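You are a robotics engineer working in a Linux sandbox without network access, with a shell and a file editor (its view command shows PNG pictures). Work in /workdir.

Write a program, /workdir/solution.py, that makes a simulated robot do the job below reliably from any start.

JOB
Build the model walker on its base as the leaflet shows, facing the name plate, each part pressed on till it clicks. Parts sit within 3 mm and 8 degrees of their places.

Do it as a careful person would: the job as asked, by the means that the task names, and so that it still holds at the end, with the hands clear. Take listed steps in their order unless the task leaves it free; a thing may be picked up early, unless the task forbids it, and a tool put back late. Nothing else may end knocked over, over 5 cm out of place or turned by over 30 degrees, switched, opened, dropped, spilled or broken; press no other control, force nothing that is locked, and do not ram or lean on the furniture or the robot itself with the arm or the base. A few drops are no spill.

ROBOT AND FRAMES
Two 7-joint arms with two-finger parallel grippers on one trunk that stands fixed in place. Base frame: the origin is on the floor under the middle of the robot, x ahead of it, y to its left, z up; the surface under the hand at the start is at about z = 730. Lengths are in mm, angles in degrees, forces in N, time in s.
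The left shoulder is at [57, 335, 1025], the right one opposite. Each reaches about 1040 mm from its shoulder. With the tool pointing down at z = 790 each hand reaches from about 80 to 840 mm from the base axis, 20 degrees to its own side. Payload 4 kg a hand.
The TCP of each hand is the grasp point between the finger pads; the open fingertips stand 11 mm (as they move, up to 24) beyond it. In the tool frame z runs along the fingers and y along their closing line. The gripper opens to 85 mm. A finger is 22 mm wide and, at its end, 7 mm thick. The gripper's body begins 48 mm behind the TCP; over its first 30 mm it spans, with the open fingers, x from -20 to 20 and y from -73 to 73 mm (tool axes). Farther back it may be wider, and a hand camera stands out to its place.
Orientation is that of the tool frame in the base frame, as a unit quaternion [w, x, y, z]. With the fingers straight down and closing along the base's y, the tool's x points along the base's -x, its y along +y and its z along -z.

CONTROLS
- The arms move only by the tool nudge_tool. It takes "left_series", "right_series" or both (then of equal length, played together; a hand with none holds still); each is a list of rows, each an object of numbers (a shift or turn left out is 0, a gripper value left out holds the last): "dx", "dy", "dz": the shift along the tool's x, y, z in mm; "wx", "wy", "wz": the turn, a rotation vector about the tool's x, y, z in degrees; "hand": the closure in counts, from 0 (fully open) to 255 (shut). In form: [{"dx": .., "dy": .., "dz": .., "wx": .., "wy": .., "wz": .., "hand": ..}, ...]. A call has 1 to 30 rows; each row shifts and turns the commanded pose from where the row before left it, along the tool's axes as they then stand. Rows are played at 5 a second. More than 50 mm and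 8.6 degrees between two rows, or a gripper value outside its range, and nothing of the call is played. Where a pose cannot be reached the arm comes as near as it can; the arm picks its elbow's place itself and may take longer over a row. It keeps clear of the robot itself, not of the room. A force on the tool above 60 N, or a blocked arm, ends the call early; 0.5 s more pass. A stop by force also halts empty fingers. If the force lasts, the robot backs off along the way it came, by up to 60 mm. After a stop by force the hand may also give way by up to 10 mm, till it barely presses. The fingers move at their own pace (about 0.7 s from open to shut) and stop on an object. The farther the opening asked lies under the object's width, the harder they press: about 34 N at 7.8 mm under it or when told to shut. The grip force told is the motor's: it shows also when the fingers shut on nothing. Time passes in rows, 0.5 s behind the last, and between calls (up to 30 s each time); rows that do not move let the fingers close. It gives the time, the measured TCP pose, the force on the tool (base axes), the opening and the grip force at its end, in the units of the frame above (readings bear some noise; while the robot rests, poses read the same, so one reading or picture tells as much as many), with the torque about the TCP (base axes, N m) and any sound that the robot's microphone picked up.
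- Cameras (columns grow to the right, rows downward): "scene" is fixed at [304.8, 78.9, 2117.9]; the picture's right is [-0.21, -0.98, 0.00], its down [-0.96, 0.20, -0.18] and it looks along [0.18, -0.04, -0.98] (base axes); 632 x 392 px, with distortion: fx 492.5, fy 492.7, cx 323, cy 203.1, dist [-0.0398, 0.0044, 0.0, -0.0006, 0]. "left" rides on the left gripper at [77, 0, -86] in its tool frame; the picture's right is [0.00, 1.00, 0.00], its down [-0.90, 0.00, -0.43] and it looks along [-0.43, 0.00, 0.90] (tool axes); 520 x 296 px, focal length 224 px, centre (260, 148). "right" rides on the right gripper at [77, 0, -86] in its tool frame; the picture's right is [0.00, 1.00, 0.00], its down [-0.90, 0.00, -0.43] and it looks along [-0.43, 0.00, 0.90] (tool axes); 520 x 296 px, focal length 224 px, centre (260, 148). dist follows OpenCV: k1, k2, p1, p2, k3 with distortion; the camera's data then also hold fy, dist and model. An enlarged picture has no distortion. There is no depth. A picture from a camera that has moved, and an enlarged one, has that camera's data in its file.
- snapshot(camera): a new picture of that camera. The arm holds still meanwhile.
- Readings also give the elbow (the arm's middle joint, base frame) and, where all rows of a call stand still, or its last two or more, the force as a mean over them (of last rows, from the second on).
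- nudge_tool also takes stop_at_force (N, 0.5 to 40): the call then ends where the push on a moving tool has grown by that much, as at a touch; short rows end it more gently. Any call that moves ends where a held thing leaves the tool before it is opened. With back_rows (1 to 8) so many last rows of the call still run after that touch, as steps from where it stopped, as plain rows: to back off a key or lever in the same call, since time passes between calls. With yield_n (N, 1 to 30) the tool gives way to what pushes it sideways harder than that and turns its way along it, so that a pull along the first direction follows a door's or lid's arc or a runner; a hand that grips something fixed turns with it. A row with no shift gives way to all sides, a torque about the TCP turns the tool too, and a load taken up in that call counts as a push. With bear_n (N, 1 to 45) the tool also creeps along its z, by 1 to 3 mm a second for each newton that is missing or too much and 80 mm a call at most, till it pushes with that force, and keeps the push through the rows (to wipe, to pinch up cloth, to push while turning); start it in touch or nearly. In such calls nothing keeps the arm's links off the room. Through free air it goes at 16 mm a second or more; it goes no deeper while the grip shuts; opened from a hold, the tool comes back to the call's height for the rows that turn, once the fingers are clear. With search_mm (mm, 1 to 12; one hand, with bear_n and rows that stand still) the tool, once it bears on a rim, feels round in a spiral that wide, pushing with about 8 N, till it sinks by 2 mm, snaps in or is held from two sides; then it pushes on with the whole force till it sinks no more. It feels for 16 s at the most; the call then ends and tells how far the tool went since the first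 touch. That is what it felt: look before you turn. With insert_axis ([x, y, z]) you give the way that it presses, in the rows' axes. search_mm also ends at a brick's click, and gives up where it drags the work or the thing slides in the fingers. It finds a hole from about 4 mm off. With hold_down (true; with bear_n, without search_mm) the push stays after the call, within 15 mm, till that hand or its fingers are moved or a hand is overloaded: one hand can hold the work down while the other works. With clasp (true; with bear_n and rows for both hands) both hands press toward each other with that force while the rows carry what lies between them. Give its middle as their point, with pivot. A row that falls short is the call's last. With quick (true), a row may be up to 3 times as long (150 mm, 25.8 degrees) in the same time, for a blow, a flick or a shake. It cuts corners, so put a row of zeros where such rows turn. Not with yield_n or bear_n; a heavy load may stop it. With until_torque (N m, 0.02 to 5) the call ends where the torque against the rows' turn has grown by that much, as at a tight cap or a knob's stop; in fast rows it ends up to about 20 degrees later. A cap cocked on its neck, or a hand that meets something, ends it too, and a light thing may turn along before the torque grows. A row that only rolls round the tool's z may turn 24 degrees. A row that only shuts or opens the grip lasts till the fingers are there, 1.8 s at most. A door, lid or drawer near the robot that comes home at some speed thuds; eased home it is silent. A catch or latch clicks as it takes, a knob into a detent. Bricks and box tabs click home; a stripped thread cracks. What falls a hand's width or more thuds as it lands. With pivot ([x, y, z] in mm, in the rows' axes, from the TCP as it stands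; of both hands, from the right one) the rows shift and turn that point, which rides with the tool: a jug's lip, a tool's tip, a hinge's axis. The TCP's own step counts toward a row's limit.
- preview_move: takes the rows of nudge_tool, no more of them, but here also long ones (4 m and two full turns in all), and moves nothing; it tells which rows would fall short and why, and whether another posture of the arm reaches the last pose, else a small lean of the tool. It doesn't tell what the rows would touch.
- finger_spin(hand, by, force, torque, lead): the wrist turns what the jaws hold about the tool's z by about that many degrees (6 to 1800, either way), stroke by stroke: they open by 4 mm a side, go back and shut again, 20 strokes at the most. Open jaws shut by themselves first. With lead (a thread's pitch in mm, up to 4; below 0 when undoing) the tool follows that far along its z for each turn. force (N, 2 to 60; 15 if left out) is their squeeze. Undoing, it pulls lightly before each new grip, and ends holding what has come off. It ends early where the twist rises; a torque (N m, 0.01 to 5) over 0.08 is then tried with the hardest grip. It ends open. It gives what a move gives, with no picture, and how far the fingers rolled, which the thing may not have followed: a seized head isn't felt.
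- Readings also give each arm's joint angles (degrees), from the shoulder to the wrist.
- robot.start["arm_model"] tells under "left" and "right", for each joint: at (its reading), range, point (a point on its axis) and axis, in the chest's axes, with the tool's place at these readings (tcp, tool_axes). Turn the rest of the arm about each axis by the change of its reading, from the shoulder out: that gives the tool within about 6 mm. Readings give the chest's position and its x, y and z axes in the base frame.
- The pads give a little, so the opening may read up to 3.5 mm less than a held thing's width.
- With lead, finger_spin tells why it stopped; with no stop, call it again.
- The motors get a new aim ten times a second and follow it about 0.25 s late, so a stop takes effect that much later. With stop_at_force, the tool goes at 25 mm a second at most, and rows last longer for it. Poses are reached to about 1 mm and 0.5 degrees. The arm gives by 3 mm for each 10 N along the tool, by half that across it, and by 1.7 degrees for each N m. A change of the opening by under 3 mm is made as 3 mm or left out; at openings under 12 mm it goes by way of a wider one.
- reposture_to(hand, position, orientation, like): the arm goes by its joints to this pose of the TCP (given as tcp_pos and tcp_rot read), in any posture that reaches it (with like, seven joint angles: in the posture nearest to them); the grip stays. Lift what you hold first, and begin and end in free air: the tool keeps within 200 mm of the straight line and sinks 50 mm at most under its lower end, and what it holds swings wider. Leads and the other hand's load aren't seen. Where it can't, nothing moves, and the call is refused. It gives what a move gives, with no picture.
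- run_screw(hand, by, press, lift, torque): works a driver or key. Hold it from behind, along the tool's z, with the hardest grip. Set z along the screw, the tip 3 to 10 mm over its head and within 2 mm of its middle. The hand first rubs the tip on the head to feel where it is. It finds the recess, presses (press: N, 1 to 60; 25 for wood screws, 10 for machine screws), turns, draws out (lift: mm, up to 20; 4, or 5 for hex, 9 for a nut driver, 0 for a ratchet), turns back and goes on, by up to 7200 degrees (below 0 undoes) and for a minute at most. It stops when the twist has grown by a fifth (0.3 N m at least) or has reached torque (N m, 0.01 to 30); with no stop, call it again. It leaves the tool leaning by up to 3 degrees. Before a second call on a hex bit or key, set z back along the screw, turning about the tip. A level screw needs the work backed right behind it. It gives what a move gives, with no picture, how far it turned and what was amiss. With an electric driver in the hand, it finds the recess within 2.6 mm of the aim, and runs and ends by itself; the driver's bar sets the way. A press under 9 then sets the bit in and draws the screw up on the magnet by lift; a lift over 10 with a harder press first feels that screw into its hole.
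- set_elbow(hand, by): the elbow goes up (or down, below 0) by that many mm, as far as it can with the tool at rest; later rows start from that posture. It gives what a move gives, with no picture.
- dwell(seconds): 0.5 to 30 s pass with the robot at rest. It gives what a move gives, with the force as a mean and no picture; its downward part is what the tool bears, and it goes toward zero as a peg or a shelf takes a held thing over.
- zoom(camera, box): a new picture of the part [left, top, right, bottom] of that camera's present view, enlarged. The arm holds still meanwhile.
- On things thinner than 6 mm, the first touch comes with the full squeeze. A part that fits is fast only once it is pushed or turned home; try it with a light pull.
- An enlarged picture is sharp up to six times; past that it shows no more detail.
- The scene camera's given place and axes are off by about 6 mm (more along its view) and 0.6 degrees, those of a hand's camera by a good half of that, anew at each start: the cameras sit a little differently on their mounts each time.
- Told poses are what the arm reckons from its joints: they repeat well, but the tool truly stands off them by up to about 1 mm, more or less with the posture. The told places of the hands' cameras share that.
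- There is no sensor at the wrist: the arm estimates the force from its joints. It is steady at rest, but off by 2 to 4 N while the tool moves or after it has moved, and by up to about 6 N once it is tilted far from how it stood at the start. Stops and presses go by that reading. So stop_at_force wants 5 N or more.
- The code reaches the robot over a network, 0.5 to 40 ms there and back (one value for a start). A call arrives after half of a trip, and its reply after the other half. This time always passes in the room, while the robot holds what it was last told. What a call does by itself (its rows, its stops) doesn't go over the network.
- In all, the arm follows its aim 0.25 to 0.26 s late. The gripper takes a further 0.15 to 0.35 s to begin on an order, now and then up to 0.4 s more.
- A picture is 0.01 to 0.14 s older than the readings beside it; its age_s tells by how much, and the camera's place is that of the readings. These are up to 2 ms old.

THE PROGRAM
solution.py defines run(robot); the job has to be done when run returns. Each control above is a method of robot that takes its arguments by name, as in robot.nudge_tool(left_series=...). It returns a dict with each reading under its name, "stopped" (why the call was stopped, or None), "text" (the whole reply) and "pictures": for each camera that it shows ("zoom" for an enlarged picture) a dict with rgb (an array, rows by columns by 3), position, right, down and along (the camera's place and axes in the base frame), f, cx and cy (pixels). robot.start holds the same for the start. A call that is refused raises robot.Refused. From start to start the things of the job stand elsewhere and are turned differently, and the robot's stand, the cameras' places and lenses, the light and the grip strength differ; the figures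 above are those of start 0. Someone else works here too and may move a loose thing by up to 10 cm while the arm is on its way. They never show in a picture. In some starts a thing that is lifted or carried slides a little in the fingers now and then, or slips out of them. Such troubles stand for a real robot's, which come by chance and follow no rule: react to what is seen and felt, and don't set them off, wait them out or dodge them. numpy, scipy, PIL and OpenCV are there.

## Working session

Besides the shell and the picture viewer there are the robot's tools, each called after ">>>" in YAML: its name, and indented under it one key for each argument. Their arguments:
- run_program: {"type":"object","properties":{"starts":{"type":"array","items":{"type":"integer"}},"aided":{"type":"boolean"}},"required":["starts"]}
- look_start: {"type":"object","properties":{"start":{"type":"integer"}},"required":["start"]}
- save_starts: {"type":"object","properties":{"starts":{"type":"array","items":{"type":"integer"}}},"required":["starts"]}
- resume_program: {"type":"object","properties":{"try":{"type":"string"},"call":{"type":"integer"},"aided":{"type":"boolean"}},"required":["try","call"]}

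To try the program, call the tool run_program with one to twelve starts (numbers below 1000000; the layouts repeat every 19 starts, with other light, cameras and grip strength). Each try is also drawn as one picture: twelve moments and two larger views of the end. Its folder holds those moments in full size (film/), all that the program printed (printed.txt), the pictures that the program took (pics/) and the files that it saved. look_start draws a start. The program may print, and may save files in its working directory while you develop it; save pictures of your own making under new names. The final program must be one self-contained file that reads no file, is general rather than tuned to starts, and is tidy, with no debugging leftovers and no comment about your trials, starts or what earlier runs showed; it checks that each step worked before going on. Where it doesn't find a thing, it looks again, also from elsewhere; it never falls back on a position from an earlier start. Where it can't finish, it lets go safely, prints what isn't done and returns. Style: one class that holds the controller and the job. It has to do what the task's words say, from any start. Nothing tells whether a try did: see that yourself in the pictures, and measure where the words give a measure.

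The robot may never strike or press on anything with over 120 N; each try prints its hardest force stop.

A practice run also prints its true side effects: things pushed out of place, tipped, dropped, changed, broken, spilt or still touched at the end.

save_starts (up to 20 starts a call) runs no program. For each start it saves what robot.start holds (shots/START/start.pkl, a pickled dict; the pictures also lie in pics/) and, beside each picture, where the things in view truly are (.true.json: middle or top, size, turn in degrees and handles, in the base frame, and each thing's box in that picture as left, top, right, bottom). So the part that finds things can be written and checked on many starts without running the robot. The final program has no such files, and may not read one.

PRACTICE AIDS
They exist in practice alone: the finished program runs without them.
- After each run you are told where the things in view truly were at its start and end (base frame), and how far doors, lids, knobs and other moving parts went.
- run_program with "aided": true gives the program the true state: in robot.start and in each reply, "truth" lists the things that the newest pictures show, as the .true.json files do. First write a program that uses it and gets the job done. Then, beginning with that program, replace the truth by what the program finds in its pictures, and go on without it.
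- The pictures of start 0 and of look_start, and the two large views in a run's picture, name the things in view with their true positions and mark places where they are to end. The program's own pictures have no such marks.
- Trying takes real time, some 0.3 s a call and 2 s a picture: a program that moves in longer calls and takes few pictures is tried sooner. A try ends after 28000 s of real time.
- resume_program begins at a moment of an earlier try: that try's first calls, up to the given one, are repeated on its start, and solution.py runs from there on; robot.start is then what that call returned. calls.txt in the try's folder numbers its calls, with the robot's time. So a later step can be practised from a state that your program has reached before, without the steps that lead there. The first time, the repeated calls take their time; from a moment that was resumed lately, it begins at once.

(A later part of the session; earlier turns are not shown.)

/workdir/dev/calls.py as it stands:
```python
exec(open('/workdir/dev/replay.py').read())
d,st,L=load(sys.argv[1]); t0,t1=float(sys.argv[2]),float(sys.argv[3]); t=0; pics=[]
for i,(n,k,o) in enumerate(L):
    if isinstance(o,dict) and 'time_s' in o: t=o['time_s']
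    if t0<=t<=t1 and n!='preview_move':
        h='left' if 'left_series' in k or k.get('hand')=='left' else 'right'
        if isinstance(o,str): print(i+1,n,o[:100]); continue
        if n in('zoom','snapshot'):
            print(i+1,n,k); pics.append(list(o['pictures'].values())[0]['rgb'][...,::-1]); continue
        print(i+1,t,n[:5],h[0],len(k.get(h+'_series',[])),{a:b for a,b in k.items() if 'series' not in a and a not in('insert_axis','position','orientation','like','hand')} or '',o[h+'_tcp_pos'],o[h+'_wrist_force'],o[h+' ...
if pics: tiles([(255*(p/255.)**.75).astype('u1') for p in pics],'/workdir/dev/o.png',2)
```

View /workdir/dev/o.png

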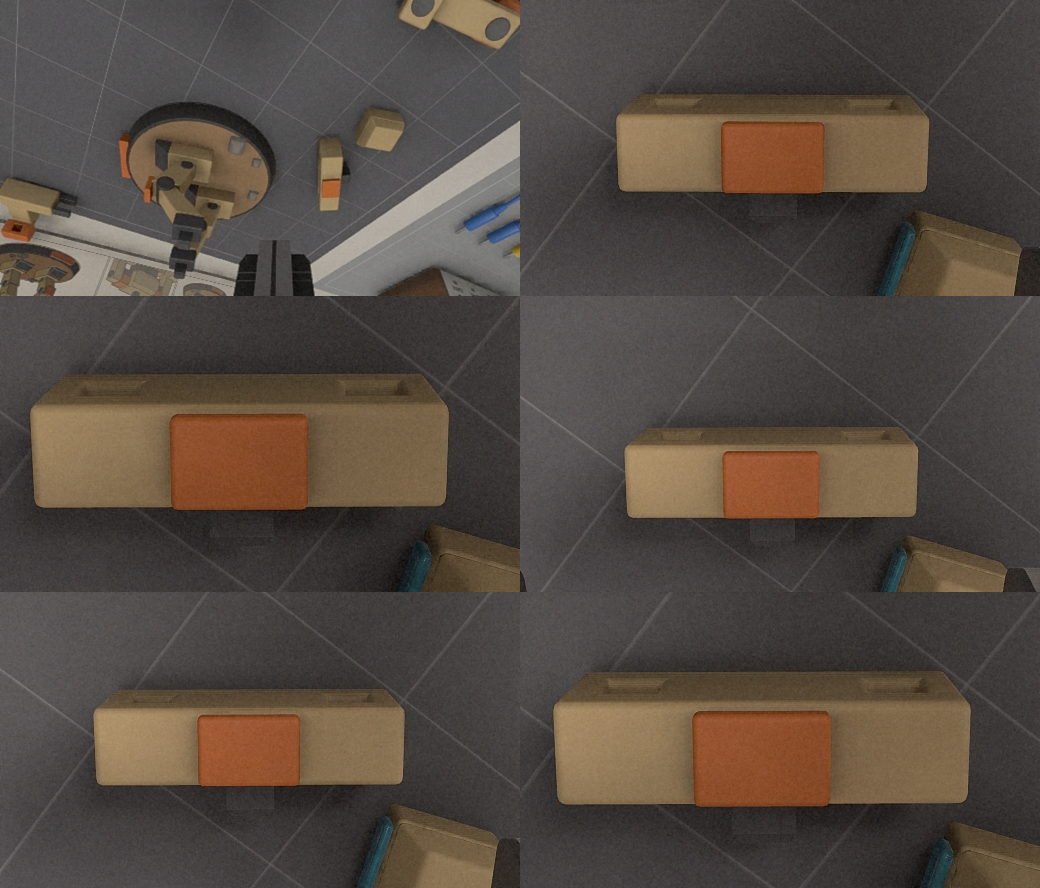

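```bash
cd /workdir/dev; cat replay.py; cat mkstate.py; cat mk.sh; cat ed1.py; cat stats.sh; ls ../runs | grep -E '^04[04]' | tr '\n' ' '
```

```text
exec(open('/workdir/dev/common.py').read())
class Refused(Exception): pass
class End(BaseException): pass
def load(run):
    d='/workdir/runs/%03d_start%s'%(int(run.split(':')[0]),run.split(':')[1]); f=open(d+'/log.pkl','rb'); L=[]
    try:
        while True: L.append(pickle.load(f))
    except (EOFError,pickle.UnpicklingError): pass
    return d,L[0],L[1:]
class Replay:
    Refused=Refused
    def __init__(s,run,upto=None): s.dir,s.start,s.log=load(run); s.i=0; s.upto=upto or len(s.log)
    def __getattr__(s,n):
        def call(**k):
            if s.i>=s.upto: raise End('end')
            m,kk,o=s.log[s.i]
            if m!=n: raise End(f'diverged at {s.i}: {n} vs {m}')
            s.i+=1
            if isinstance(o,str): raise Refused(o)
            return o
        return call
def replay(run,upto=None,cls=None):
    r=Replay(run,upto); b=(cls or WalkerBuilder)(r)
    try: b.build()
    except End as e: print(e)
    return b
if __name__=='__main__' and len(sys.argv)>1 and sys.argv[0].endswith('replay.py'): replay(sys.argv[1])
# usage: mkstate.py RUN:START CALL out.pkl  (replays with that run's own solution.py)
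import sys,pickle,os
RUN,call,out=sys.argv[1],int(sys.argv[2]),os.path.abspath(sys.argv[3])
d='/workdir/runs/%03d_start%s'%(int(RUN.split(':')[0]),RUN.split(':')[1])
src=open(d+'/solution.py').read().split('import pickle as _pickle')[0]
exec(src)
rp=open('/workdir/dev/replay.py').read().split('\n',1)[1].split("if __name__")[0]; exec(rp)
class B(WalkerBuilder):
    def say(s,t): s.last=t
    def devcheck(s): pass
if len(sys.argv)>4:
    def stop(s,*a,**k):
        if s.robot.i>=call: raise End('stopped')
        return getattr(WalkerBuilder,sys.argv[4])(s,*a,**k)
    setattr(B,sys.argv[4],stop)
b=replay(RUN,call,B); print(b.robot.i,b.last,b.built,b.held and b.held.name)
pickle.dump({k:v for k,v in vars(b).items() if k not in('robot','last')},open(out,'wb'))
#!/bin/sh
cd /workdir/dev
if [ "$1" = final ]; then cat src/[a-z]_*.py | grep -v '#DEV$' > ../solution.py; else cat src/[a-z]_*.py rec.py > ../solution.py; fi
python3 -m py_compile ../solution.py; rm -rf ../__pycache__; wc -l ../solution.py
def sub(f,a,b,n=1):
    p='/workdir/dev/src/'+f; s=open(p).read(); assert s.count(a)>=1,(f,a); assert n==0 or s.count(a)==n,(f,a,s.count(a)); open(p,'w').write(s.replace(a,b))
def between(f,a,b,new):
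    p='/workdir/dev/src/'+f; s=open(p).read(); i=s.index(a); j=s.index(b,i); open(p,'w').write(s[:i]+new+s[j:])
#!/bin/sh
for r in "$@"; do cat ../runs/${r}_*/say.txt | awk -v r=$r '/push.* tip$/{t++} /push.* click$/{c++} /push.* (jam|miss)$/{j++} /truing up/{u++} /trouble/{b++} END{print r,"click",c,"tip",t,"jam/miss",j,"truing",u,"trouble",b}'; done
040_start4000 040_start4001 040_start4002 040_start4003 040_start4004 040_start4005 040_start4006 040_start4007 040_start4008 040_start4009 040_start4010 040_start4011 044_start4012 044_start4013 044_start4014 044_start4015 044_start4016 044_start4017 044_start4018 044_start4019 
```

```bash
cd /workdir; for s in 4020 4022 4026 4029; do echo == $s; grep -vE 'sight|footing|misfit|square|play|walker [01]|closer|aside' runs/046_start$s/say.txt | grep -B5 -A3 -E 'trouble' | cut -c1-190 | head -70; done
```

```text
== 4020
 328.9 s    push 9.8/3 9.7/5 9.7/7 9.7/9 tip
 340.5 s    push 8.9/1 8.4/4 8.0/5 6.9/7 6.8/8 6.4/10 5.4/12 4.6/14 4.3/15 3.9/17 1.0/16 click
 341.6 s  the hip is pressed home
 347.5 s  torso: right 15>15 w76.2
 364.3 s    gap 75.9 of 76.2, force 36.9 off [ 0.3  0.   0.6 -0.  -0.2 -0.1]
 366.4 s  trouble: the move was stopped in row 8 (right hand): the held thing left the tool; the commanded pose is now the measured one
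 367.8 s  trouble: the torso slipped out of the fingers
 368.9 s  looking for the torso
 372.8 s    from the hand: 1.35
 372.8 s    the torso is at [572. -75. 754.] up [0. 0. 1.]
--
 448.1 s  claw arm: right 38>60 w22, left 15>15 w22
 463.0 s    gap 22.1 of 22, force 38.0 off [ 0.4  0.5  0.1 -0.1 -0.1 -0. ]
 472.6 s    held 1.42 1.49 LOOSE changed [ 0.1 -0.2  0.4  0.1  0.5  0.1]
 477.9 s  claw arm: left 15>15 w22
 499.1 s    gap 22.1 of 22, force 37.9 off [ 0.3  0.3 -0.1 -0.1  0.1 -0.1]
 501.1 s  trouble: the claw arm slipped out of the fingers
 502.2 s  looking for the claw arm
 507.1 s    from the hand: 0.72
 516.7 s    from the hand: 0.99
== 4022
 293.1 s    held 1.39 1.41 fast changed [ 0.   0.1  0.   0.  -0.   0. ]
 305.2 s    push 7.8/2 7.2/4 6.0/6 5.6/8 4.3/11 3.9/13 2.2/15 1.3/18 0.8/20 0.7/22 -0.8/24 click
 306.3 s  the hip is pressed home
 311.5 s  torso: right 15>15 w76.2
 331.5 s    gap 76.0 of 76.2, force 30.3 off [ 0.2 -0.1 -0.5 -0.1 -0.2  0. ]
 333.6 s  trouble: the move was stopped in row 7 (right hand): the held thing left the tool; the commanded pose is now the measured one
 335.5 s  trouble: the torso slipped out of the fingers
 336.6 s  looking for the torso
 342.5 s    from the hand: 0.00
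 351.5 s    from the hand: 1.40
== 4026
 139.1 s  bent leg: right 33>60 w18, right 15>15 w17
 160.8 s    gap 18.0 of 18, force 43.1 off [-0.2  0.3  0.6 -0.1  0.2  0. ]
 166.8 s    held 1.43 1.44 fast changed [ 0.4  0.2  0.4  0.   0.  -0. ]
 171.7 s  bent leg: right 15>15 w17
 185.1 s    gap 16.8 of 17, force 43.7 off [ 0.1 -0.3  0.1 -0.1  0.1  0.1]
 186.5 s  trouble: the bent leg slipped out of the fingers
 187.5 s  looking for the bent leg
 191.2 s  trouble: the move was stopped in row 16 (right hand): the held thing left the tool; the commanded pose is now the measured one
 192.3 s  looking for the bent leg
 195.1 s    from the hand: 0.00
 199.2 s    from the hand: 0.00
 203.3 s    from the hand: 0.00
 207.5 s    from the hand: 0.00
 211.8 s    from the scene: 1.17
 211.8 s    the bent leg is at [482. -57. 750.] up [-0.01 -1.    0.03]
 233.9 s  claw arm: right 38>60 w22, right 15>15 w27.9
 260.5 s  trouble: the hand finds no way to its pose
 274.8 s  claw arm: left 53>45 w22, left 15>15 w22
 317.0 s    gap 22.0 of 22, force 43.9 off [-0.2 -0.5  0.4  0.1  0.1  0.1]
 321.9 s    held 0.77 1.28 LOOSE changed [ -5.   -2.2 -10.2  -2.5   4.1   1. ]
--
 336.3 s  looking for the bent leg
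 340.0 s    from the hand: 1.35
 340.0 s    the bent leg is at [424. -41. 741.] up [ 1.   -0.   -0.07]
 340.0 s  bent leg: left 4>3 w18, right 48>45 w18
 361.5 s    gap 18.4 of 18, force 43.5 off [ 0.1 -0.2  0.6  0.1  0.   0. ]
 365.2 s  trouble: the bent leg slipped out of the fingers
 366.3 s  looking for the bent leg
 372.4 s    from the hand: 1.27
 372.4 s    the bent leg is at [498. -54. 741.] up [ 1.   -0.   -0.07]
 372.4 s  bent leg: left 34>60 w18, right 15>15 w18
 399.8 s    gap 18.0 of 18, force 43.9 off [-0.5 -0.4 -0.3  0.3 -0.   0.2]
 403.5 s  trouble: the bent leg slipped out of the fingers
 404.5 s  looking for the bent leg
 409.0 s    from the hand: 1.30
 409.0 s    the bent leg is at [533. -45. 741.] up [ 1.    0.01 -0.06]
 409.0 s  bent leg: left 3>3 w18, right 48>45 w18
 426.2 s    gap 18.0 of 18, force 43.9 off [ 0.7 -0.2 -0.1 -0.2  0.1 -0.1]
 430.3 s  trouble: the bent leg slipped out of the fingers
 430.8 s  trouble: the move was stopped in row 1 (left hand): the held thing left the tool; the commanded pose is now the measured one
 432.0 s  looking for the bent leg
 434.4 s    from the hand: 1.28
 434.4 s    the bent leg is at [504. -50. 741.] up [ 1.    0.   -0.06]
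== 4029
 184.3 s    held 1.34 1.36 fast changed [ 0.1 -0.1  0.   0.  -0.1 -0. ]
 195.3 s    push 9.1/1 7.8/2 6.8/4 6.4/6 6.0/8 5.0/8 4.4/10 4.0/12 0.1/12 click
 196.2 s  the bent leg is pressed home
 230.4 s  straight leg: left 33>60 w18
 247.6 s    gap 18.0 of 18, force 39.1 off [-0.4 -0.5  0.1 -0.9 -0.1  0.1]
 250.1 s  trouble: the straight leg slipped out of the fingers
 251.3 s  looking for the straight leg
 255.4 s    from the hand: 1.47
 255.4 s    the straight leg is at [505. -44. 740.] up [ 1.   -0.   -0.06]
--
 275.8 s    gap 18.0 of 18, force 39.0 off [-0.3 -0.1 -0.1  0.2 -0.2  0.1]
 280.5 s    held 1.31 1.46 LOOSE changed [-0.5 -0.3 -0.8  0.1  2.6 -0.1]
 285.5 s  straight leg: left 15>15 w18
 300.4 s    gap 18.0 of 18, force 38.3 off [ 0.4  0.  -0.4 -0.1  0.2  0.3]
 305.2 s    held 1.40 1.43 fast changed [-0.1 -0.7 -0.   0.  -0.   0. ]
 306.6 s  trouble: the straight leg slipped out of the fingers
 307.7 s  looking for the straight leg
 312.0 s    from the hand: 1.43
 312.0 s    the straight leg is at [630.  79. 739.] up [-1.   -0.01 -0.04]
 312.0 s  straight leg: left 32>60 w18, right 15>15 w18
 333.4 s    gap 18.0 of 18, force 38.7 off [ 0.2  0.5 -0.1 -0.2 -0.   0.2]
 334.8 s  trouble: the straight leg slipped out of the fingers
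 335.9 s  looking for the straight leg
 340.2 s    from the hand: 1.42
 340.2 s    the straight leg is at [634.  83. 740.] up [-1.   -0.01 -0.07]
 340.2 s  straight leg: left 49>45 w18, right 15>15 w18
 361.2 s    gap 18.0 of 18, force 38.9 off [-0.4 -0.7 -0.3 -0.1  0.1  0.2]
 370.8 s  trouble: the straight leg slipped out of the fingers
 371.2 s  trouble: the move was stopped in row 1 (left hand): the held thing left the tool; the commanded pose is now the measured one
 372.3 s  looking for the straight leg
 376.1 s    from the hand: 1.39
 376.1 s    the straight leg is at [466.   8. 757.] up [-0.01 -0.    1.  ]
```

```bash
cd /workdir; for s in 4026 4029; do echo == $s; grep -E 'gap|slipped|leg: |held|thud' runs/046_start$s/say.txt | cut -c1-150 | head -48; done; grep -l . runs/046_start4026/*.txt; grep -iE 'slip|drop|disturb|trouble' runs/046_start4026/printed.txt | head -5
```

```text
== 4026
 102.1 s  bent leg: left 3>3 w18, right 33>60 w18, right 15>15 w17
 121.9 s    gap 18.0 of 18, force 43.7 off [-0.2 -0.3  0.4  0.1  0.3 -0.2]
 132.2 s    held 1.43 1.45 fast changed [-0.6  0.4 -0.3 -0.   0.   0.1]
 139.1 s  bent leg: right 33>60 w18, right 15>15 w17
 160.8 s    gap 18.0 of 18, force 43.1 off [-0.2  0.3  0.6 -0.1  0.2  0. ]
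 166.8 s    held 1.43 1.44 fast changed [ 0.4  0.2  0.4  0.   0.  -0. ]
 171.7 s  bent leg: right 15>15 w17
 185.1 s    gap 16.8 of 17, force 43.7 off [ 0.1 -0.3  0.1 -0.1  0.1  0.1]
 186.5 s  trouble: the bent leg slipped out of the fingers
 191.2 s  trouble: the move was stopped in row 16 (right hand): the held thing left the tool; the commanded pose is now the measured one
 317.0 s    gap 22.0 of 22, force 43.9 off [-0.2 -0.5  0.4  0.1  0.1  0.1]
 321.9 s    held 0.77 1.28 LOOSE changed [ -5.   -2.2 -10.2  -2.5   4.1   1. ]
 326.6 s  bent leg: left 28>60 w17
 340.0 s  bent leg: left 4>3 w18, right 48>45 w18
 361.5 s    gap 18.4 of 18, force 43.5 off [ 0.1 -0.2  0.6  0.1  0.   0. ]
 365.2 s  trouble: the bent leg slipped out of the fingers
 372.4 s  bent leg: left 34>60 w18, right 15>15 w18
 399.8 s    gap 18.0 of 18, force 43.9 off [-0.5 -0.4 -0.3  0.3 -0.   0.2]
 403.5 s  trouble: the bent leg slipped out of the fingers
 409.0 s  bent leg: left 3>3 w18, right 48>45 w18
 426.2 s    gap 18.0 of 18, force 43.9 off [ 0.7 -0.2 -0.1 -0.2  0.1 -0.1]
 430.3 s  trouble: the bent leg slipped out of the fingers
 430.8 s  trouble: the move was stopped in row 1 (left hand): the held thing left the tool; the commanded pose is now the measured one
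 434.4 s  bent leg: right 64>30 w18, right 15>15 w18
 469.0 s    gap 18.0 of 18, force 43.4 off [ 0.4  0.4  0.  -0.   0.2  0.1]
 474.4 s    held 1.41 1.43 fast changed [ 1.1  0.1  0.5 -0.1 -0.   0.1]
 479.4 s  bent leg: right 15>15 w18
 493.2 s    gap 18.0 of 18, force 44.1 off [ 0.1  0.3  0.1 -0.2 -0.1 -0.1]
 497.7 s    held 1.29 1.34 fast changed [ 0.2  0.3  0.1 -0.  -0.   0. ]
 501.2 s    held 1.31 1.36 fast changed [-0. -0. -0. -0. -0.  0.]
 522.8 s  straight leg: left 33>60 w18, right 15>15 w17
 540.1 s    gap 18.0 of 18, force 43.6 off [ 0.3 -0.4  0.1 -0.  -0.1 -0. ]
 546.6 s    held 1.30 1.34 fast changed [ 0.1 -0.2  0.1 -0.   0.   0. ]
 552.0 s  straight leg: left 15>15 w17
 564.6 s    gap 16.8 of 17, force 43.4 off [ 0.6 -0.2  0.1  0.1  0.   0.3]
 570.3 s    held 1.35 1.37 fast changed [-0.2 -0.1 -0.1  0.  -0.  -0. ]
 573.6 s    held 1.35 1.35 fast changed [-0.   0.1 -0.   0.  -0.  -0. ]
 640.2 s    gap 27.6 of 27.6, force 43.4 off [-0.4 -0.4  0.3  0.1 -0.1 -0.2]
 647.9 s    held 1.45 1.47 fast changed [ 0.5 -0.2  0.3  0.  -0.  -0.1]
 652.2 s    held 1.47 1.49 fast changed [-0.   0.1 -0.   0.  -0.  -0. ]
 688.1 s    gap 43.2 of 43.1, force 43.8 off [-0.3 -0.4  0.3  0.1  0.1 -0.1]
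 692.8 s    held 1.41 1.43 fast changed [-0.1  0.1 -0.1 -0.   0.   0. ]
 696.3 s    held 1.44 1.46 fast changed [-0.  0. -0.  0. -0. -0.]
 726.5 s    gap 22.0 of 22, force 44.1 off [-0.2 -0.1 -0.3 -0.1  0.1  0.3]
 731.4 s    held 1.33 1.39 fast changed [ 0.5  0.   0.3 -0.  -0.   0.1]
 735.4 s    held 1.32 1.37 fast changed [ 0.  -0.   0.  -0.  -0.   0.1]
 771.0 s    gap 22.0 of 22, force 43.3 off [ 0.3 -0.2  0.6  0.2  0.   0.1]
 777.7 s    held 1.21 1.37 LOOSE changed [ 0.1 -0.3  0.3 -0.2 -1.9 -0.1]
== 4029
 101.2 s  bent leg: left 33>33 w42, left 33>60 w18, left 15>15 w17
 121.9 s    gap 42.1 of 42, force 38.7 off [-0.3  0.   0.2 -0.1 -0.2  0.1]
 126.1 s    held 1.45 1.45 fast changed [-0.1 -0.4 -0.1 -0.   0.   0. ]
 134.1 s  bent leg: left 33>60 w18, left 15>15 w17
 150.0 s    gap 18.0 of 18, force 38.7 off [-0.4  0.3  0.3 -0.  -0.1 -0. ]
 155.6 s    held 1.43 1.43 fast changed [ 0.3 -0.4  0.2  0.   0.  -0. ]
 162.3 s  bent leg: left 15>15 w17
 176.3 s    gap 16.9 of 17, force 38.7 off [ 0.1  0.4 -0.6  0.3 -0.1  0.1]
 180.6 s    held 1.35 1.38 fast changed [ 0.  -0.7 -0.   0.  -0.1 -0. ]
 184.3 s    held 1.34 1.36 fast changed [ 0.1 -0.1  0.   0.  -0.1 -0. ]
 230.4 s  straight leg: left 33>60 w18
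 247.6 s    gap 18.0 of 18, force 39.1 off [-0.4 -0.5  0.1 -0.9 -0.1  0.1]
 250.1 s  trouble: the straight leg slipped out of the fingers
 255.4 s  straight leg: left 49>45 w18, left 15>15 w18
 275.8 s    gap 18.0 of 18, force 39.0 off [-0.3 -0.1 -0.1  0.2 -0.2  0.1]
 280.5 s    held 1.31 1.46 LOOSE changed [-0.5 -0.3 -0.8  0.1  2.6 -0.1]
 285.5 s  straight leg: left 15>15 w18
 300.4 s    gap 18.0 of 18, force 38.3 off [ 0.4  0.  -0.4 -0.1  0.2  0.3]
 305.2 s    held 1.40 1.43 fast changed [-0.1 -0.7 -0.   0.  -0.   0. ]
 306.6 s  trouble: the straight leg slipped out of the fingers
 312.0 s  straight leg: left 32>60 w18, right 15>15 w18
 333.4 s    gap 18.0 of 18, force 38.7 off [ 0.2  0.5 -0.1 -0.2 -0.   0.2]
 334.8 s  trouble: the straight leg slipped out of the fingers
 340.2 s  straight leg: left 49>45 w18, right 15>15 w18
 361.2 s    gap 18.0 of 18, force 38.9 off [-0.4 -0.7 -0.3 -0.1  0.1  0.2]
 370.8 s  trouble: the straight leg slipped out of the fingers
 371.2 s  trouble: the move was stopped in row 1 (left hand): the held thing left the tool; the commanded pose is now the measured one
 376.1 s  straight leg: left 15>15 w18
 391.9 s    gap 18.0 of 18, force 38.8 off [-0.5  0.3  0.3  0.2 -0.2 -0.1]
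 397.0 s    held 1.42 1.42 fast changed [ 0.2 -0.4  0.1 -0.  -0.   0. ]
 401.4 s    held 1.38 1.38 fast changed [ 0.  -0.1  0.  -0.  -0.   0. ]
 456.9 s    gap 61.9 of 62.2, force 38.3 off [ 0.3 -0.3 -0.4 -0.  -0.2 -0.3]
 462.6 s    held 1.49 1.50 fast changed [ 0.2 -0.5  0.2  0.   0.  -0. ]
 466.1 s    held 1.50 1.50 fast changed [ 0. -0.  0. -0.  0.  0.]
 508.8 s    gap 43.2 of 43.1, force 39.0 off [-0.2  0.3 -0.  -0.4 -0.2 -0.2]
 514.0 s    held 1.47 1.48 fast changed [-0.5  0.1 -0.4  0.  -0.  -0. ]
 517.4 s    held 1.46 1.46 fast changed [-0. -0. -0.  0. -0. -0.]
 555.7 s    gap 22.0 of 22, force 39.1 off [ 0.   0.2 -0.4  0.1  0.  -0. ]
 561.4 s    held 1.53 1.57 fast changed [ 0.4 -0.6  0.3  0.   0.   0. ]
 579.0 s    gap 22.0 of 22, force 38.8 off [ 0.4  0.3 -0.   0.1 -0.3 -0.4]
 584.5 s    held 1.39 1.44 fast changed [-0.2 -0.4 -0.1 -0.  -0.   0.1]
 588.8 s    held 1.24 1.38 LOOSE changed [-1.1 -0.1  0.1  0.2  1.4  0.7]
 624.6 s    gap 22.0 of 22, force 39.1 off [-0.6 -0.2 -0.   0.  -0.2 -0.3]
 630.1 s    held 1.34 1.38 fast changed [-0.  -0.4 -0.1  0.   0.  -0. ]
 633.9 s    held 1.32 1.40 LOOSE changed [-0.8  0.   0.7  0.3  0.9 -0. ]
 685.7 s    gap 25.9 of 26, force 38.3 off [-0.5 -0.5 -0.2  0.1  0.1 -0.2]
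 692.3 s    held 1.31 1.39 fast changed [ 0.7 -0.6  0.5  0.   0.  -0. ]
 695.7 s    held 1.32 1.35 fast changed [ 0. -0.  0.  0.  0. -0.]
runs/046_start4026/calls.txt
runs/046_start4026/printed.txt
runs/046_start4026/say.txt
 186.5 s  trouble: the bent leg slipped out of the fingers
 191.2 s  trouble: the move was stopped in row 16 (right hand): the held thing left the tool; the commanded po
 260.5 s  trouble: the hand finds no way to its pose
 365.2 s  trouble: the bent leg slipped out of the fingers
 403.5 s  trouble: the bent leg slipped out of the fingers
```

```bash
cd /workdir/dev; OMP_NUM_THREADS=1 python3 calls.py 046:4026 353 435 | cut -c1-230 | grep -vE 'dwell|zoom'; cp o.png o1.png; sed -n 60,190p src/c_motion.py
```

```text
197 354.0 nudge l 6  [469.1, -21.0, 798.2] [0.6, 0.8, -1.2] [-0.27, -0.03, 0.08] 34.4  
198 354.8 nudge l 1  [468.9, -21.3, 798.3] [0.5, 1.1, -1.2] [-0.3, -0.07, 0.07] 34.4  
201 357.0 nudge l 1  [467.3, -22.4, 783.3] [-0.9, 0.0, -0.2] [-0.19, -0.32, 0.02] 34.4  
205 360.1 nudge l 5 {'stop_at_force': 9} [466.4, -23.3, 758.4] [0.2, 1.1, -1.0] [-0.32, -0.07, 0.0] 34.4  
206 361.5 nudge l 1  [466.5, -23.4, 758.4] [-0.3, 1.2, -1.2] [-0.35, -0.13, 0.01] 18.4  
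208 365.2 nudge l 16  [471.3, -20.5, 776.2] [-1.2, 0.5, -2.0] [-0.2, -0.38, -0.03] 0.0  stopped in row 16 (left hand): the held thing left the tool; the commanded pose is now the measured one
209 366.3 nudge l 3  [470.5, -20.1, 806.5] [-2.1, 1.0, -2.2] [-0.14, -0.57, 0.0] 0.0  
211 371.4 nudge l 22  [456.4, -7.9, 900.0] [1.1, 0.7, -1.1] [0.02, 0.0, -0.03] 0.0  
215 378.2 nudge l 4  [450.9, -3.4, 995.1] [-0.6, -0.2, -1.1] [-0.06, -0.31, -0.01] 0.0  
216 386.7 repos l 0  [467.5, 251.5, 987.8] [-2.2, 0.7, -1.1] [-0.17, -0.58, 0.07] 0.0  
218 391.6 nudge l 21  [455.0, 8.2, 788.8] [-0.9, 0.8, -1.2] [-0.38, -0.25, 0.14] 0.0  
219 393.1 nudge l 1  [455.0, 8.9, 788.4] [-1.3, 0.6, -1.6] [-0.25, -0.36, 0.07] 34.0  
222 395.5 nudge l 1  [460.9, 1.4, 776.2] [-0.2, 0.8, -2.2] [-0.37, -0.29, 0.13] 34.0  
226 398.4 nudge l 4 {'stop_at_force': 9} [467.8, -6.3, 760.7] [-1.0, 0.3, -1.0] [-0.22, -0.34, 0.2] 34.0  
227 399.8 nudge l 1  [467.8, -6.3, 760.7] [-1.2, 0.1, -1.1] [-0.21, -0.37, 0.23] 18.0  
229 403.5 nudge l 20  [475.1, -39.7, 829.6] [0.6, -1.0, -1.5] [-0.11, -0.21, 0.2] 0.0  stopped in row 13 (left hand): the held thing left the tool; the commanded pose is now the measured one
230 404.5 nudge l 2  [453.6, -34.0, 850.0] [-0.9, -0.1, -2.3] [-0.19, -0.36, 0.0] 0.0  
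232 407.9 nudge l 12  [456.7, -23.4, 898.4] [-0.4, -0.6, -1.9] [-0.01, -0.22, -0.01] 0.0  
236 418.0 nudge l 10  [562.6, -6.1, 800.0] [-2.0, -0.2, 0.3] [-0.04, -0.45, 0.02] 0.0  
237 419.3 nudge l 1  [562.3, -5.9, 799.5] [-1.3, 0.2, 0.1] [-0.01, -0.33, 0.01] 34.0  
240 421.6 nudge l 1  [562.6, -7.3, 784.0] [-1.6, -0.4, -0.5] [0.08, -0.27, 0.07] 34.0  
244 424.6 nudge l 5 {'stop_at_force': 9} [561.4, -8.3, 759.0] [1.2, 1.4, -0.5] [-0.21, -0.03, 0.14] 34.0  
245 426.2 nudge l 1  [561.4, -8.2, 759.0] [1.1, 1.4, -0.5] [-0.19, -0.02, 0.14] 18.0  
247 429.2 nudge l 12  [470.0, -18.7, 777.7] [-0.4, 0.1, -1.8] [-0.05, -0.16, -0.05] 17.2  
249 430.8 nudge l 3  [470.4, -18.6, 780.3] [0.5, 0.1, -1.2] [-0.06, -0.04, -0.03] 0.0  stopped in row 1 (left hand): the held thing left the tool; the commanded pose is now the measured one
250 432.0 nudge l 3  [469.0, -18.1, 810.9] [-1.4, 1.1, -1.7] [-0.23, -0.33, -0.02] 0.0  
252 433.4 nudge l 4  [455.6, -6.0, 899.4] [-0.6, 1.8, 0.8] [-0.23, -0.15, 0.07] 0.0  
    return Record(side=SIDE[hand], at=np.array(model["at"]), range=np.array(model["range"]),
                  points=apply(chest, model["point"]), axes=unit(model["axis"] @ chest[:3, :3].T),
                  tool=chest @ frame(model["tcp"], Rotation.from_matrix(np.transpose(model["tool_axes"])).as_matrix()))


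def posture(chain, joints):
    """The tool's pose at these joint angles, and a point on each joint and its axis."""
    turns = Rotation.from_rotvec(chain.axes * (joints - chain.at)[:, None], degrees=True).as_matrix()
    pose, points, axes = np.eye(4), np.empty((7, 3)), np.empty((7, 3))
    for i, (point, axis, rotation) in enumerate(zip(chain.points, chain.axes, turns)):
        points[i], axes[i] = pose[:3, :3] @ point + pose[:3, 3], pose[:3, :3] @ axis
        pose = pose @ frame(point - rotation @ point, rotation)
    return pose @ chain.tool, points, axes


def table_hidden(chain, joints, eye):
    """How many points of the work area an arm hides from a camera."""
    tool, points, _ = posture(chain, joints)
    nodes = np.array([*points[1::2], tool[:3, 3]]) - eye
    balls = np.linspace(nodes[:-1], nodes[1:], 12).reshape(-1, 3)
    rays = unit(level_grid(WORK_AREA[0] + (30, 60), (18, 25), TABLE, 30).reshape(-1, 3) - eye)
    return ((norm(np.cross(rays[:, None], balls), axis=2) < 85) & (rays @ balls.T > -85)).any(1).sum()


def follow(chain, joints, poses, margin=4):
    """The joints after the arm has followed the poses by least motion, or None if it cannot do so with ease."""
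    for goal in poses:
        before = joints
        for _ in range(6):
            tool, points, axes = posture(chain, joints)
            error = np.r_[(goal - tool)[:3, 3] / 300, Rotation.from_matrix(goal[:3, :3] @ tool[:3, :3].T).as_rotvec()]
            if norm(error) < 0.004:
                break
            jacobian = np.c_[np.cross(axes, tool[:3, 3] - points) / 300, axes].T
            joints = joints + np.degrees(jacobian.T @ np.linalg.solve(jacobian @ jacobian.T + 1e-5 * np.eye(6), error))
        else:
            return None
        room = np.minimum(joints - chain.range[:, 0], chain.range[:, 1] - joints)
        elbow, wrist = points[3], points[5]
        if (room.min() < margin or room[3] < margin + 5 or abs(joints - before).max() > 28 or elbow[2] < TABLE + 260
                or wrist[0] < 170 or chain.side * wrist[1] < -330):
            return None
    return joints


def reach_cost(hand, tools, headroom):
    """How awkward the tool poses are for an arm that must also raise them by some headroom."""
    way = tools[:, :3, 2]
    wrist = tools[:, :3, 3] - WRIST * way + (0, 0, headroom)
    span = wrist - SHOULDER * (1, SIDE[hand], 1)
    length, ahead = norm(span, axis=1), unit(span)
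    inward = np.minimum((FOREARM ** 2 - UPPER_ARM ** 2 + length ** 2) / (2 * length * FOREARM), 1)
    up = unit((0, 0, 1) - ahead * ahead[:, 2:])
    forearm = ahead * inward[:, None] - up * np.sqrt(np.maximum(1 - inward ** 2, 0))[:, None]
    bend = np.degrees(np.arccos(np.clip(dot(forearm, way), -1, 1)))
    cost = (np.maximum(length - 680, 0) / 35) ** 2 + (np.maximum(bend - 98, 0) / 12) ** 2
    cost += (np.maximum(400 - length, 0) / 80) ** 2 + (np.maximum(-SIDE[hand] * wrist[:, 1], 0) / 250) ** 2
    fine = (length > 290) & (length < 730) & (bend < 114) & (wrist[:, 0] > 185) & (SIDE[hand] * wrist[:, 1] > -315)
    return np.where(fine, cost, np.inf)


def stamp(points, spread):
    """A height map, 1 mm to a cell, of the points, each widened by spread."""
    heights = np.full(MAP_SIZE, TABLE, np.float32)
    cells = np.clip(np.rint(points[:, :2] - MAP_CORNER).astype(int), 0, MAP_SIZE - 1)
    np.maximum.at(heights, tuple(cells.T), points[:, 2].astype(np.float32))
    return cv2.dilate(heights, cv2.getStructuringElement(cv2.MORPH_ELLIPSE, (2 * spread + 1,) * 2))


def clearance(heights, poses, points):
    """For each pose, how far the points that ride with it stay above a height map."""
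    placed = apply(poses.astype(np.float32), points.astype(np.float32))
    cells = np.clip((placed[..., :2] - (MAP_CORNER - 0.5).astype(np.float32)).astype(int), 0, MAP_SIZE - 1)
    return (placed[..., 2] - heights[cells[..., 0], cells[..., 1]]).min(-1)


def surroundings(points, leaflet, spare):
    """A height map of what may stand round the kit: leaflets behind it and other work on both sides.

    Where nothing is known, things are taken to begin that spare distance from the kit's outermost points.
    """
    xs, ys = [np.arange(size) + corner for size, corner in zip(MAP_SIZE, MAP_CORNER)]
    rim = points[ConvexHull(points[:, :2]).vertices]
    beside = abs(ys[:, None] - rim[:, 1])
    back = (rim[:, 0] + spare - 0.1 * beside).max(1)
    if leaflet:
        foot = np.maximum(leaflet.x + leaflet.slope * (ys - leaflet.span.mean()), (rim[:, 0] + 5 - beside / 2).max(1))
        back = np.where(abs(ys - leaflet.span.mean()) < np.ptp(leaflet.span) / 2 + 70, foot, back)
    aside = np.maximum(rim[:, 1].min() - ys, ys - rim[:, 1].max()) - spare
    return (TABLE + np.maximum(np.clip((xs[:, None] - back) * 2, 0, 290),
                               np.clip((aside - 20) * 1.2, 0, 125))).astype(np.float32)


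def routes(start, goal, heights, points):
    """Ways from one tool pose to another that rise over all that is between, one for each sense of rolling."""
    lean = untwist(swing(start[:3, 2], goal[:3, 2]))
    least = untwist(inv(twist(lean) @ start) @ goal)[5]
    for roll in (least, least - 360 * np.sign(least)):
        count = int(max(norm((goal - start)[:3, 3]) / 28, np.hypot(norm(lean), roll) / 8)) + 2
        shares = np.linspace(0, 1, count)
        poses = np.array([twist(lean * share) @ start @ turn("z", roll * share) for share in shares])
        poses[:, :3, 3] = start[:3, 3] + np.outer(shares, (goal - start)[:3, 3])
        needed = poses[:, 2, 3] + np.maximum(14 - clearance(heights, poses, points), 0)
        poses[:, 2, 3] = np.minimum(np.maximum.accumulate(needed), np.maximum.accumulate(needed[::-1])[::-1])
        stops = [start, *poses, goal]
        yield [pose for a, b in zip(stops, stops[1:]) if norm(a - b) > 1e-3 for pose in line(a, b, 45, 8.5)]


def grips_of(piece, pinches):
    """All sound ways to hold a part: the tool's pose in the part's frame, by direction and depth of reach."""
    grips = []
    sideways, deep = [a.ravel() for a in np.meshgrid(np.arange(-12, 12.1), np.r_[-5:12, 12:25:2])]
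    for axis, middle, width in pinches:
        for angle in range(0, 360, 15):
            axes = frame(middle) @ CLOSING[axis] @ turn("y", angle)
            x, y, z = apply(inv(axes), piece.shell).T
            on_face = abs(abs(y) - width / 2) < 0.35
            proud = abs(y) > width / 2 + 0.45
            under = (abs(x[on_face] - sideways[:, None]) < 11) & (z[on_face] < deep[:, None])
            area = np.minimum((under & (y[on_face] > 0)).sum(1), (under & (y[on_face] < 0)).sum(1))
            blocked = ((abs(x[proud] - sideways[:, None]) < 12) & (z[proud] < deep[:, None] + 1)).any(1)
            depth = deep - z[abs(x) < 35].min()
            good = np.nonzero((area > 25) & ~blocked & (depth < 58))[0]
            if len(good):
                tools = np.array([axes @ shift(sideways[i], 0, deep[i] - fingertip(width)) for i in good])
                cost = 60 / np.minimum(area[good], 300) + (sideways[good] / 14) ** 2 + (deep[good] / 40) ** 2
                grips.append(Record(tools=tools, costs=cost, depths=depth[good], width=width,
                                    firm=(axis, middle, width) in piece.pinches))
    return grips
```

View /workdir/dev/o1.png

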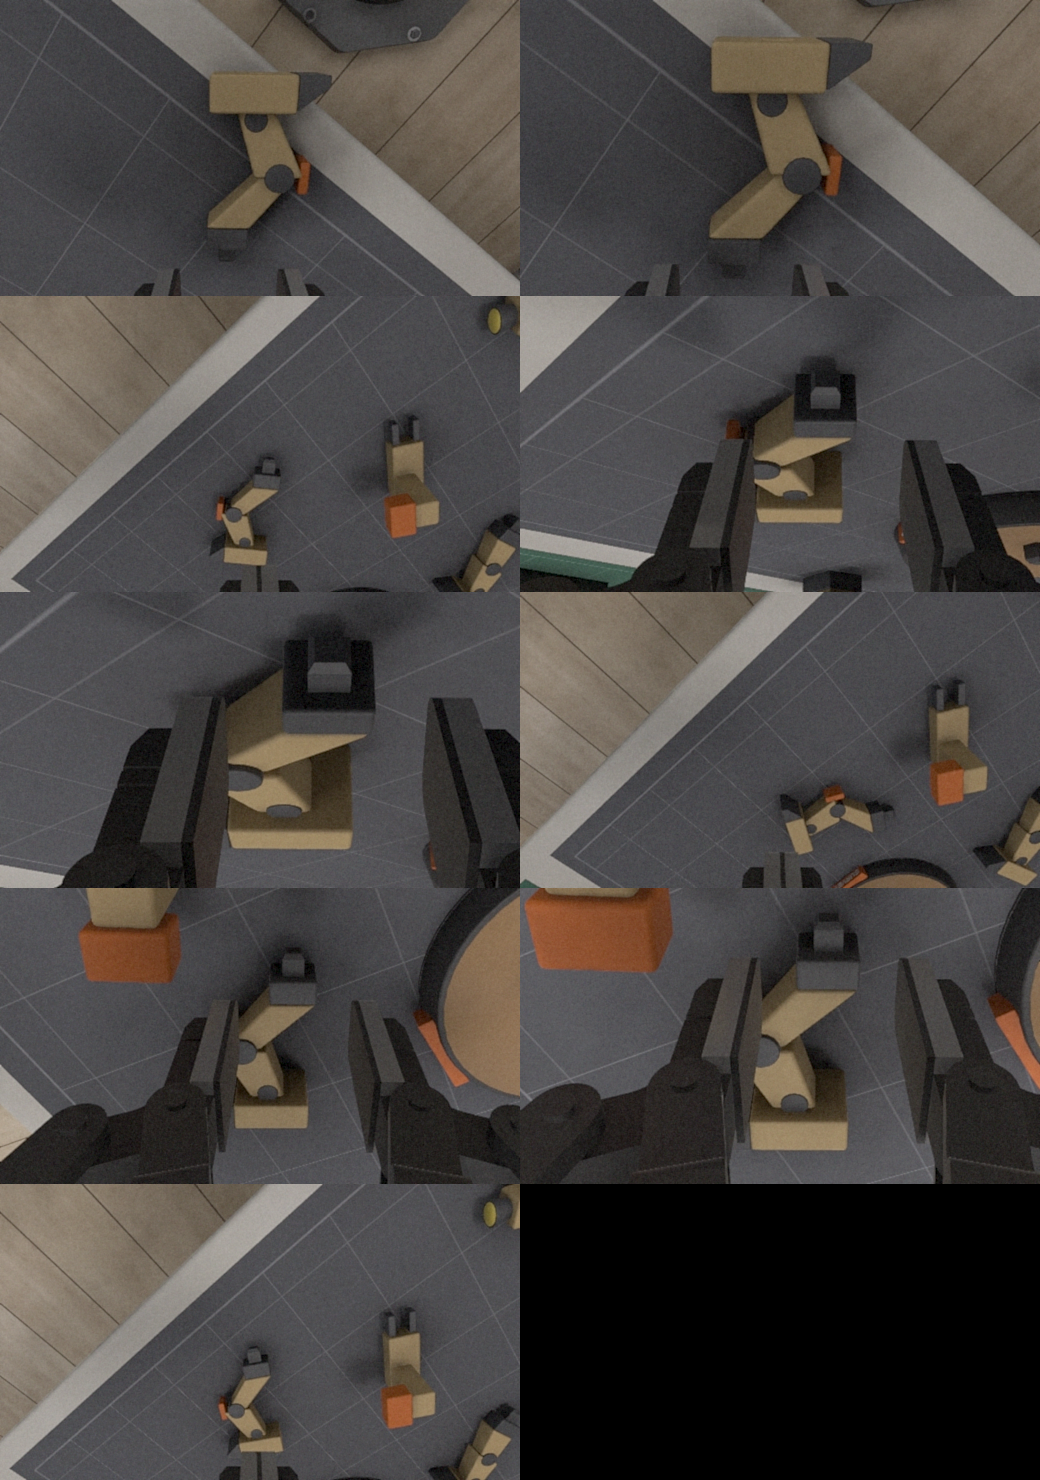

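```bash
cd /workdir/dev; export OMP_NUM_THREADS=1; python3 calls.py 046:4020 363 370 | cut -c1-200 | grep -vE 'zoom'; python3 calls.py 046:4022 331 337 | cut -c1-200 | grep -vE 'zoom'; python3 calls.py 046:4029 360 373 | cut -c1-200 | grep -vE 'zoom';  python3 calls.py 046:4026 184 337 | cut -c1-170 | grep -vE 'zoom|dwell' | awk 'NR<8 || NR>22'; sed -n '/186.5/,/340.0/p' ../runs/046_start4026/say.txt | cut -c1-120 | tail -22
```

```text
331 364.3 nudge r 1  [541.3, -111.1, 760.0] [-1.0, -1.2, -0.4] [0.37, -0.09, 0.03] 75.9  
333 366.4 nudge r 22  [582.6, -51.6, 802.9] [-2.5, -0.7, 0.3] [0.24, -0.5, -0.09] 52.4  stopped in row 8 (right hand): the held thing left the tool; the commanded pose is now the measured one
335 367.8 nudge r 3  [541.7, -1.9, 779.6] [-1.3, -1.0, -0.1] [0.21, -0.25, -0.24] 0.0  
336 368.9 nudge r 3  [546.9, -7.5, 809.4] [-1.2, -0.1, -1.6] [0.05, -0.12, -0.09] 0.0  
288 331.5 nudge r 1  [772.6, -181.2, 760.7] [-1.2, -2.1, 3.3] [0.06, -0.11, -0.08] 76.0  
290 333.6 nudge r 20  [698.4, -50.8, 801.7] [-0.5, 0.3, 2.1] [-0.15, -0.16, -0.01] 44.0  stopped in row 7 (right hand): the held thing left the tool; the commanded pose is now the measured one
292 335.5 nudge r 6  [539.5, -83.6, 780.9] [0.0, -0.1, 1.7] [0.01, -0.04, 0.02] 0.0  
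293 336.6 nudge r 3  [534.3, -89.3, 809.4] [-1.2, 0.7, 2.2] [-0.1, -0.26, -0.02] 0.0  
263 361.2 nudge l 1  [660.1, 135.1, 757.8] [1.9, 0.2, 1.4] [0.23, 0.13, -0.12] 18.0  
265 368.0 nudge l 30  [487.7, 16.2, 830.7] [0.2, -1.5, 1.9] [0.13, 0.23, 0.12] 18.0  
266 369.8 nudge l 6  [451.5, -9.7, 831.8] [0.8, -0.2, 1.7] [0.09, 0.29, -0.1] 17.3  
267 370.8 dwell r 0 {'seconds': 0.5} [431.1, -470.3, 991.5] [0.0, -1.5, 0.3] [0.42, 0.19, 0.15] 85.3  
268 371.2 nudge l 3  [450.7, -8.6, 833.1] [0.7, -0.4, 2.4] [-0.11, 0.38, -0.08] 0.0  stopped in row 1 (left hand): the held thing left the tool; the commanded pose is now the measured one
269 372.3 nudge l 3  [429.3, -8.7, 854.9] [-0.5, -0.6, 1.2] [0.04, 0.13, -0.1] 0.0  
111 184.0 nudge r 6 {'stop_at_force': 9} [547.2, -162.3, 812.9] [2.5, 1.0, -1.4] [-0.2, 0.21, 0.09] 32.8  
112 185.1 nudge r 1  [547.2, -162.4, 813.0] [2.5, 0.8, -1.2] [-0.22, 0.21, 0.09] 16.8  
114 186.5 nudge r 8  [568.0, -102.7, 831.9] [1.9, 0.2, -0.7] [-0.13, 0.17, 0.06] 8.0  stopped in row 4 (right hand): the held thing left the tool; the commanded pose is n
115 187.5 nudge r 2  [560.1, -103.0, 860.2] [2.0, 1.9, -1.2] [-0.3, 0.2, 0.11] 8.0  
117 191.2 nudge r 20  [548.9, -110.4, 890.1] [2.5, 1.0, -2.8] [-0.07, 0.21, 0.14] 0.0  stopped in row 16 (right hand): the held thing left the tool; the commanded pose is
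118 192.3 nudge r 3  [543.6, -111.8, 919.7] [2.9, -0.6, -3.3] [0.05, 0.44, 0.25] 0.0  
120 194.0 nudge r 5  [609.2, -87.6, 890.5] [1.2, 0.2, -2.4] [-0.03, -0.1, 0.19] 0.0  
166 308.9 nudge l 1  [503.7, 51.4, 789.0] [-2.4, -1.2, -0.7] [-0.26, -0.29, 0.32] 37.6  
169 311.1 nudge l 1  [498.6, 36.6, 779.9] [-2.9, -1.4, 0.4] [-0.03, -0.42, 0.53] 37.6  
173 314.2 nudge l 5 {'stop_at_force': 9} [498.2, 16.0, 763.2] [-2.1, -0.6, 0.9] [0.1, -0.36, 0.34] 37.6  
174 314.9 nudge l 1  [499.2, 15.3, 764.3] [-1.9, -0.3, 0.3] [-0.14, -0.31, 0.17] 37.6  
175 315.7 nudge l 1  [499.3, 15.4, 763.1] [-2.3, -0.5, 0.5] [-0.03, -0.32, 0.27] 37.6  
176 317.0 nudge l 1  [499.3, 15.4, 763.0] [-2.1, -0.7, -0.3] [-0.12, -0.39, 0.22] 22.0  
178 320.8 nudge l 15  [532.6, 35.5, 813.7] [0.1, -0.5, -2.9] [0.39, -0.34, 0.08] 22.0  
182 323.1 nudge l 1 {'stop_at_force': 9} [532.6, 31.5, 810.3] [0.2, -0.2, -1.5] [0.2, -0.26, 0.09] 22.0  
183 324.3 nudge l 3  [532.6, 31.3, 806.4] [0.1, -0.3, -0.8] [0.26, -0.02, 0.04] 22.0  
184 325.4 nudge l 1  [532.6, 31.3, 806.4] [0.2, -0.1, -0.6] [0.25, -0.01, 0.04] 34.4  
185 326.6 nudge l 3  [523.2, 12.1, 830.4] [1.5, 0.0, -1.3] [0.14, -0.01, 0.05] 34.4  
187 334.5 nudge l 28  [486.0, 14.2, 801.4] [-1.7, -2.8, -1.8] [0.09, -0.31, 0.04] 34.4  
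188 335.2 nudge l 1  [486.3, 14.7, 801.1] [-1.4, -1.7, -1.9] [0.07, -0.32, 0.06] 34.4  
 192.3 s  looking for the bent leg
 195.1 s    from the hand: 0.00
 199.2 s    from the hand: 0.00
 203.3 s    from the hand: 0.00
 207.5 s    from the hand: 0.00
 211.8 s    from the scene: 1.17
 211.8 s    the bent leg is at [482. -57. 750.] up [-0.01 -1.    0.03]
 232.4 s    closer claw arm 1.21 [2.7 2.7]
 233.9 s    closer bent leg 1.07 [2.3 2.2]
 233.9 s  claw arm: right 38>60 w22, right 15>15 w27.9
 260.5 s  trouble: the hand finds no way to its pose
 273.4 s    closer claw arm 1.25 [0.3 0.9]
 274.8 s    closer bent leg 1.09 [0.6 1.3]
 274.8 s  claw arm: left 53>45 w22, left 15>15 w22
 309.9 s    sight 1.18 moved [3.2 3. ]
 312.1 s    sight 1.17 moved [0.4 0.7]
 317.0 s    gap 22.0 of 22, force 43.9 off [-0.2 -0.5  0.4  0.1  0.1  0.1]
 321.9 s    held 0.77 1.28 LOOSE changed [ -5.   -2.2 -10.2  -2.5   4.1   1. ]
 326.6 s  bent leg: left 28>60 w17
 336.3 s    sight 0.44 moved [ 33.5 120.3]
 336.3 s  looking for the bent leg
 340.0 s    from the hand: 1.35
```

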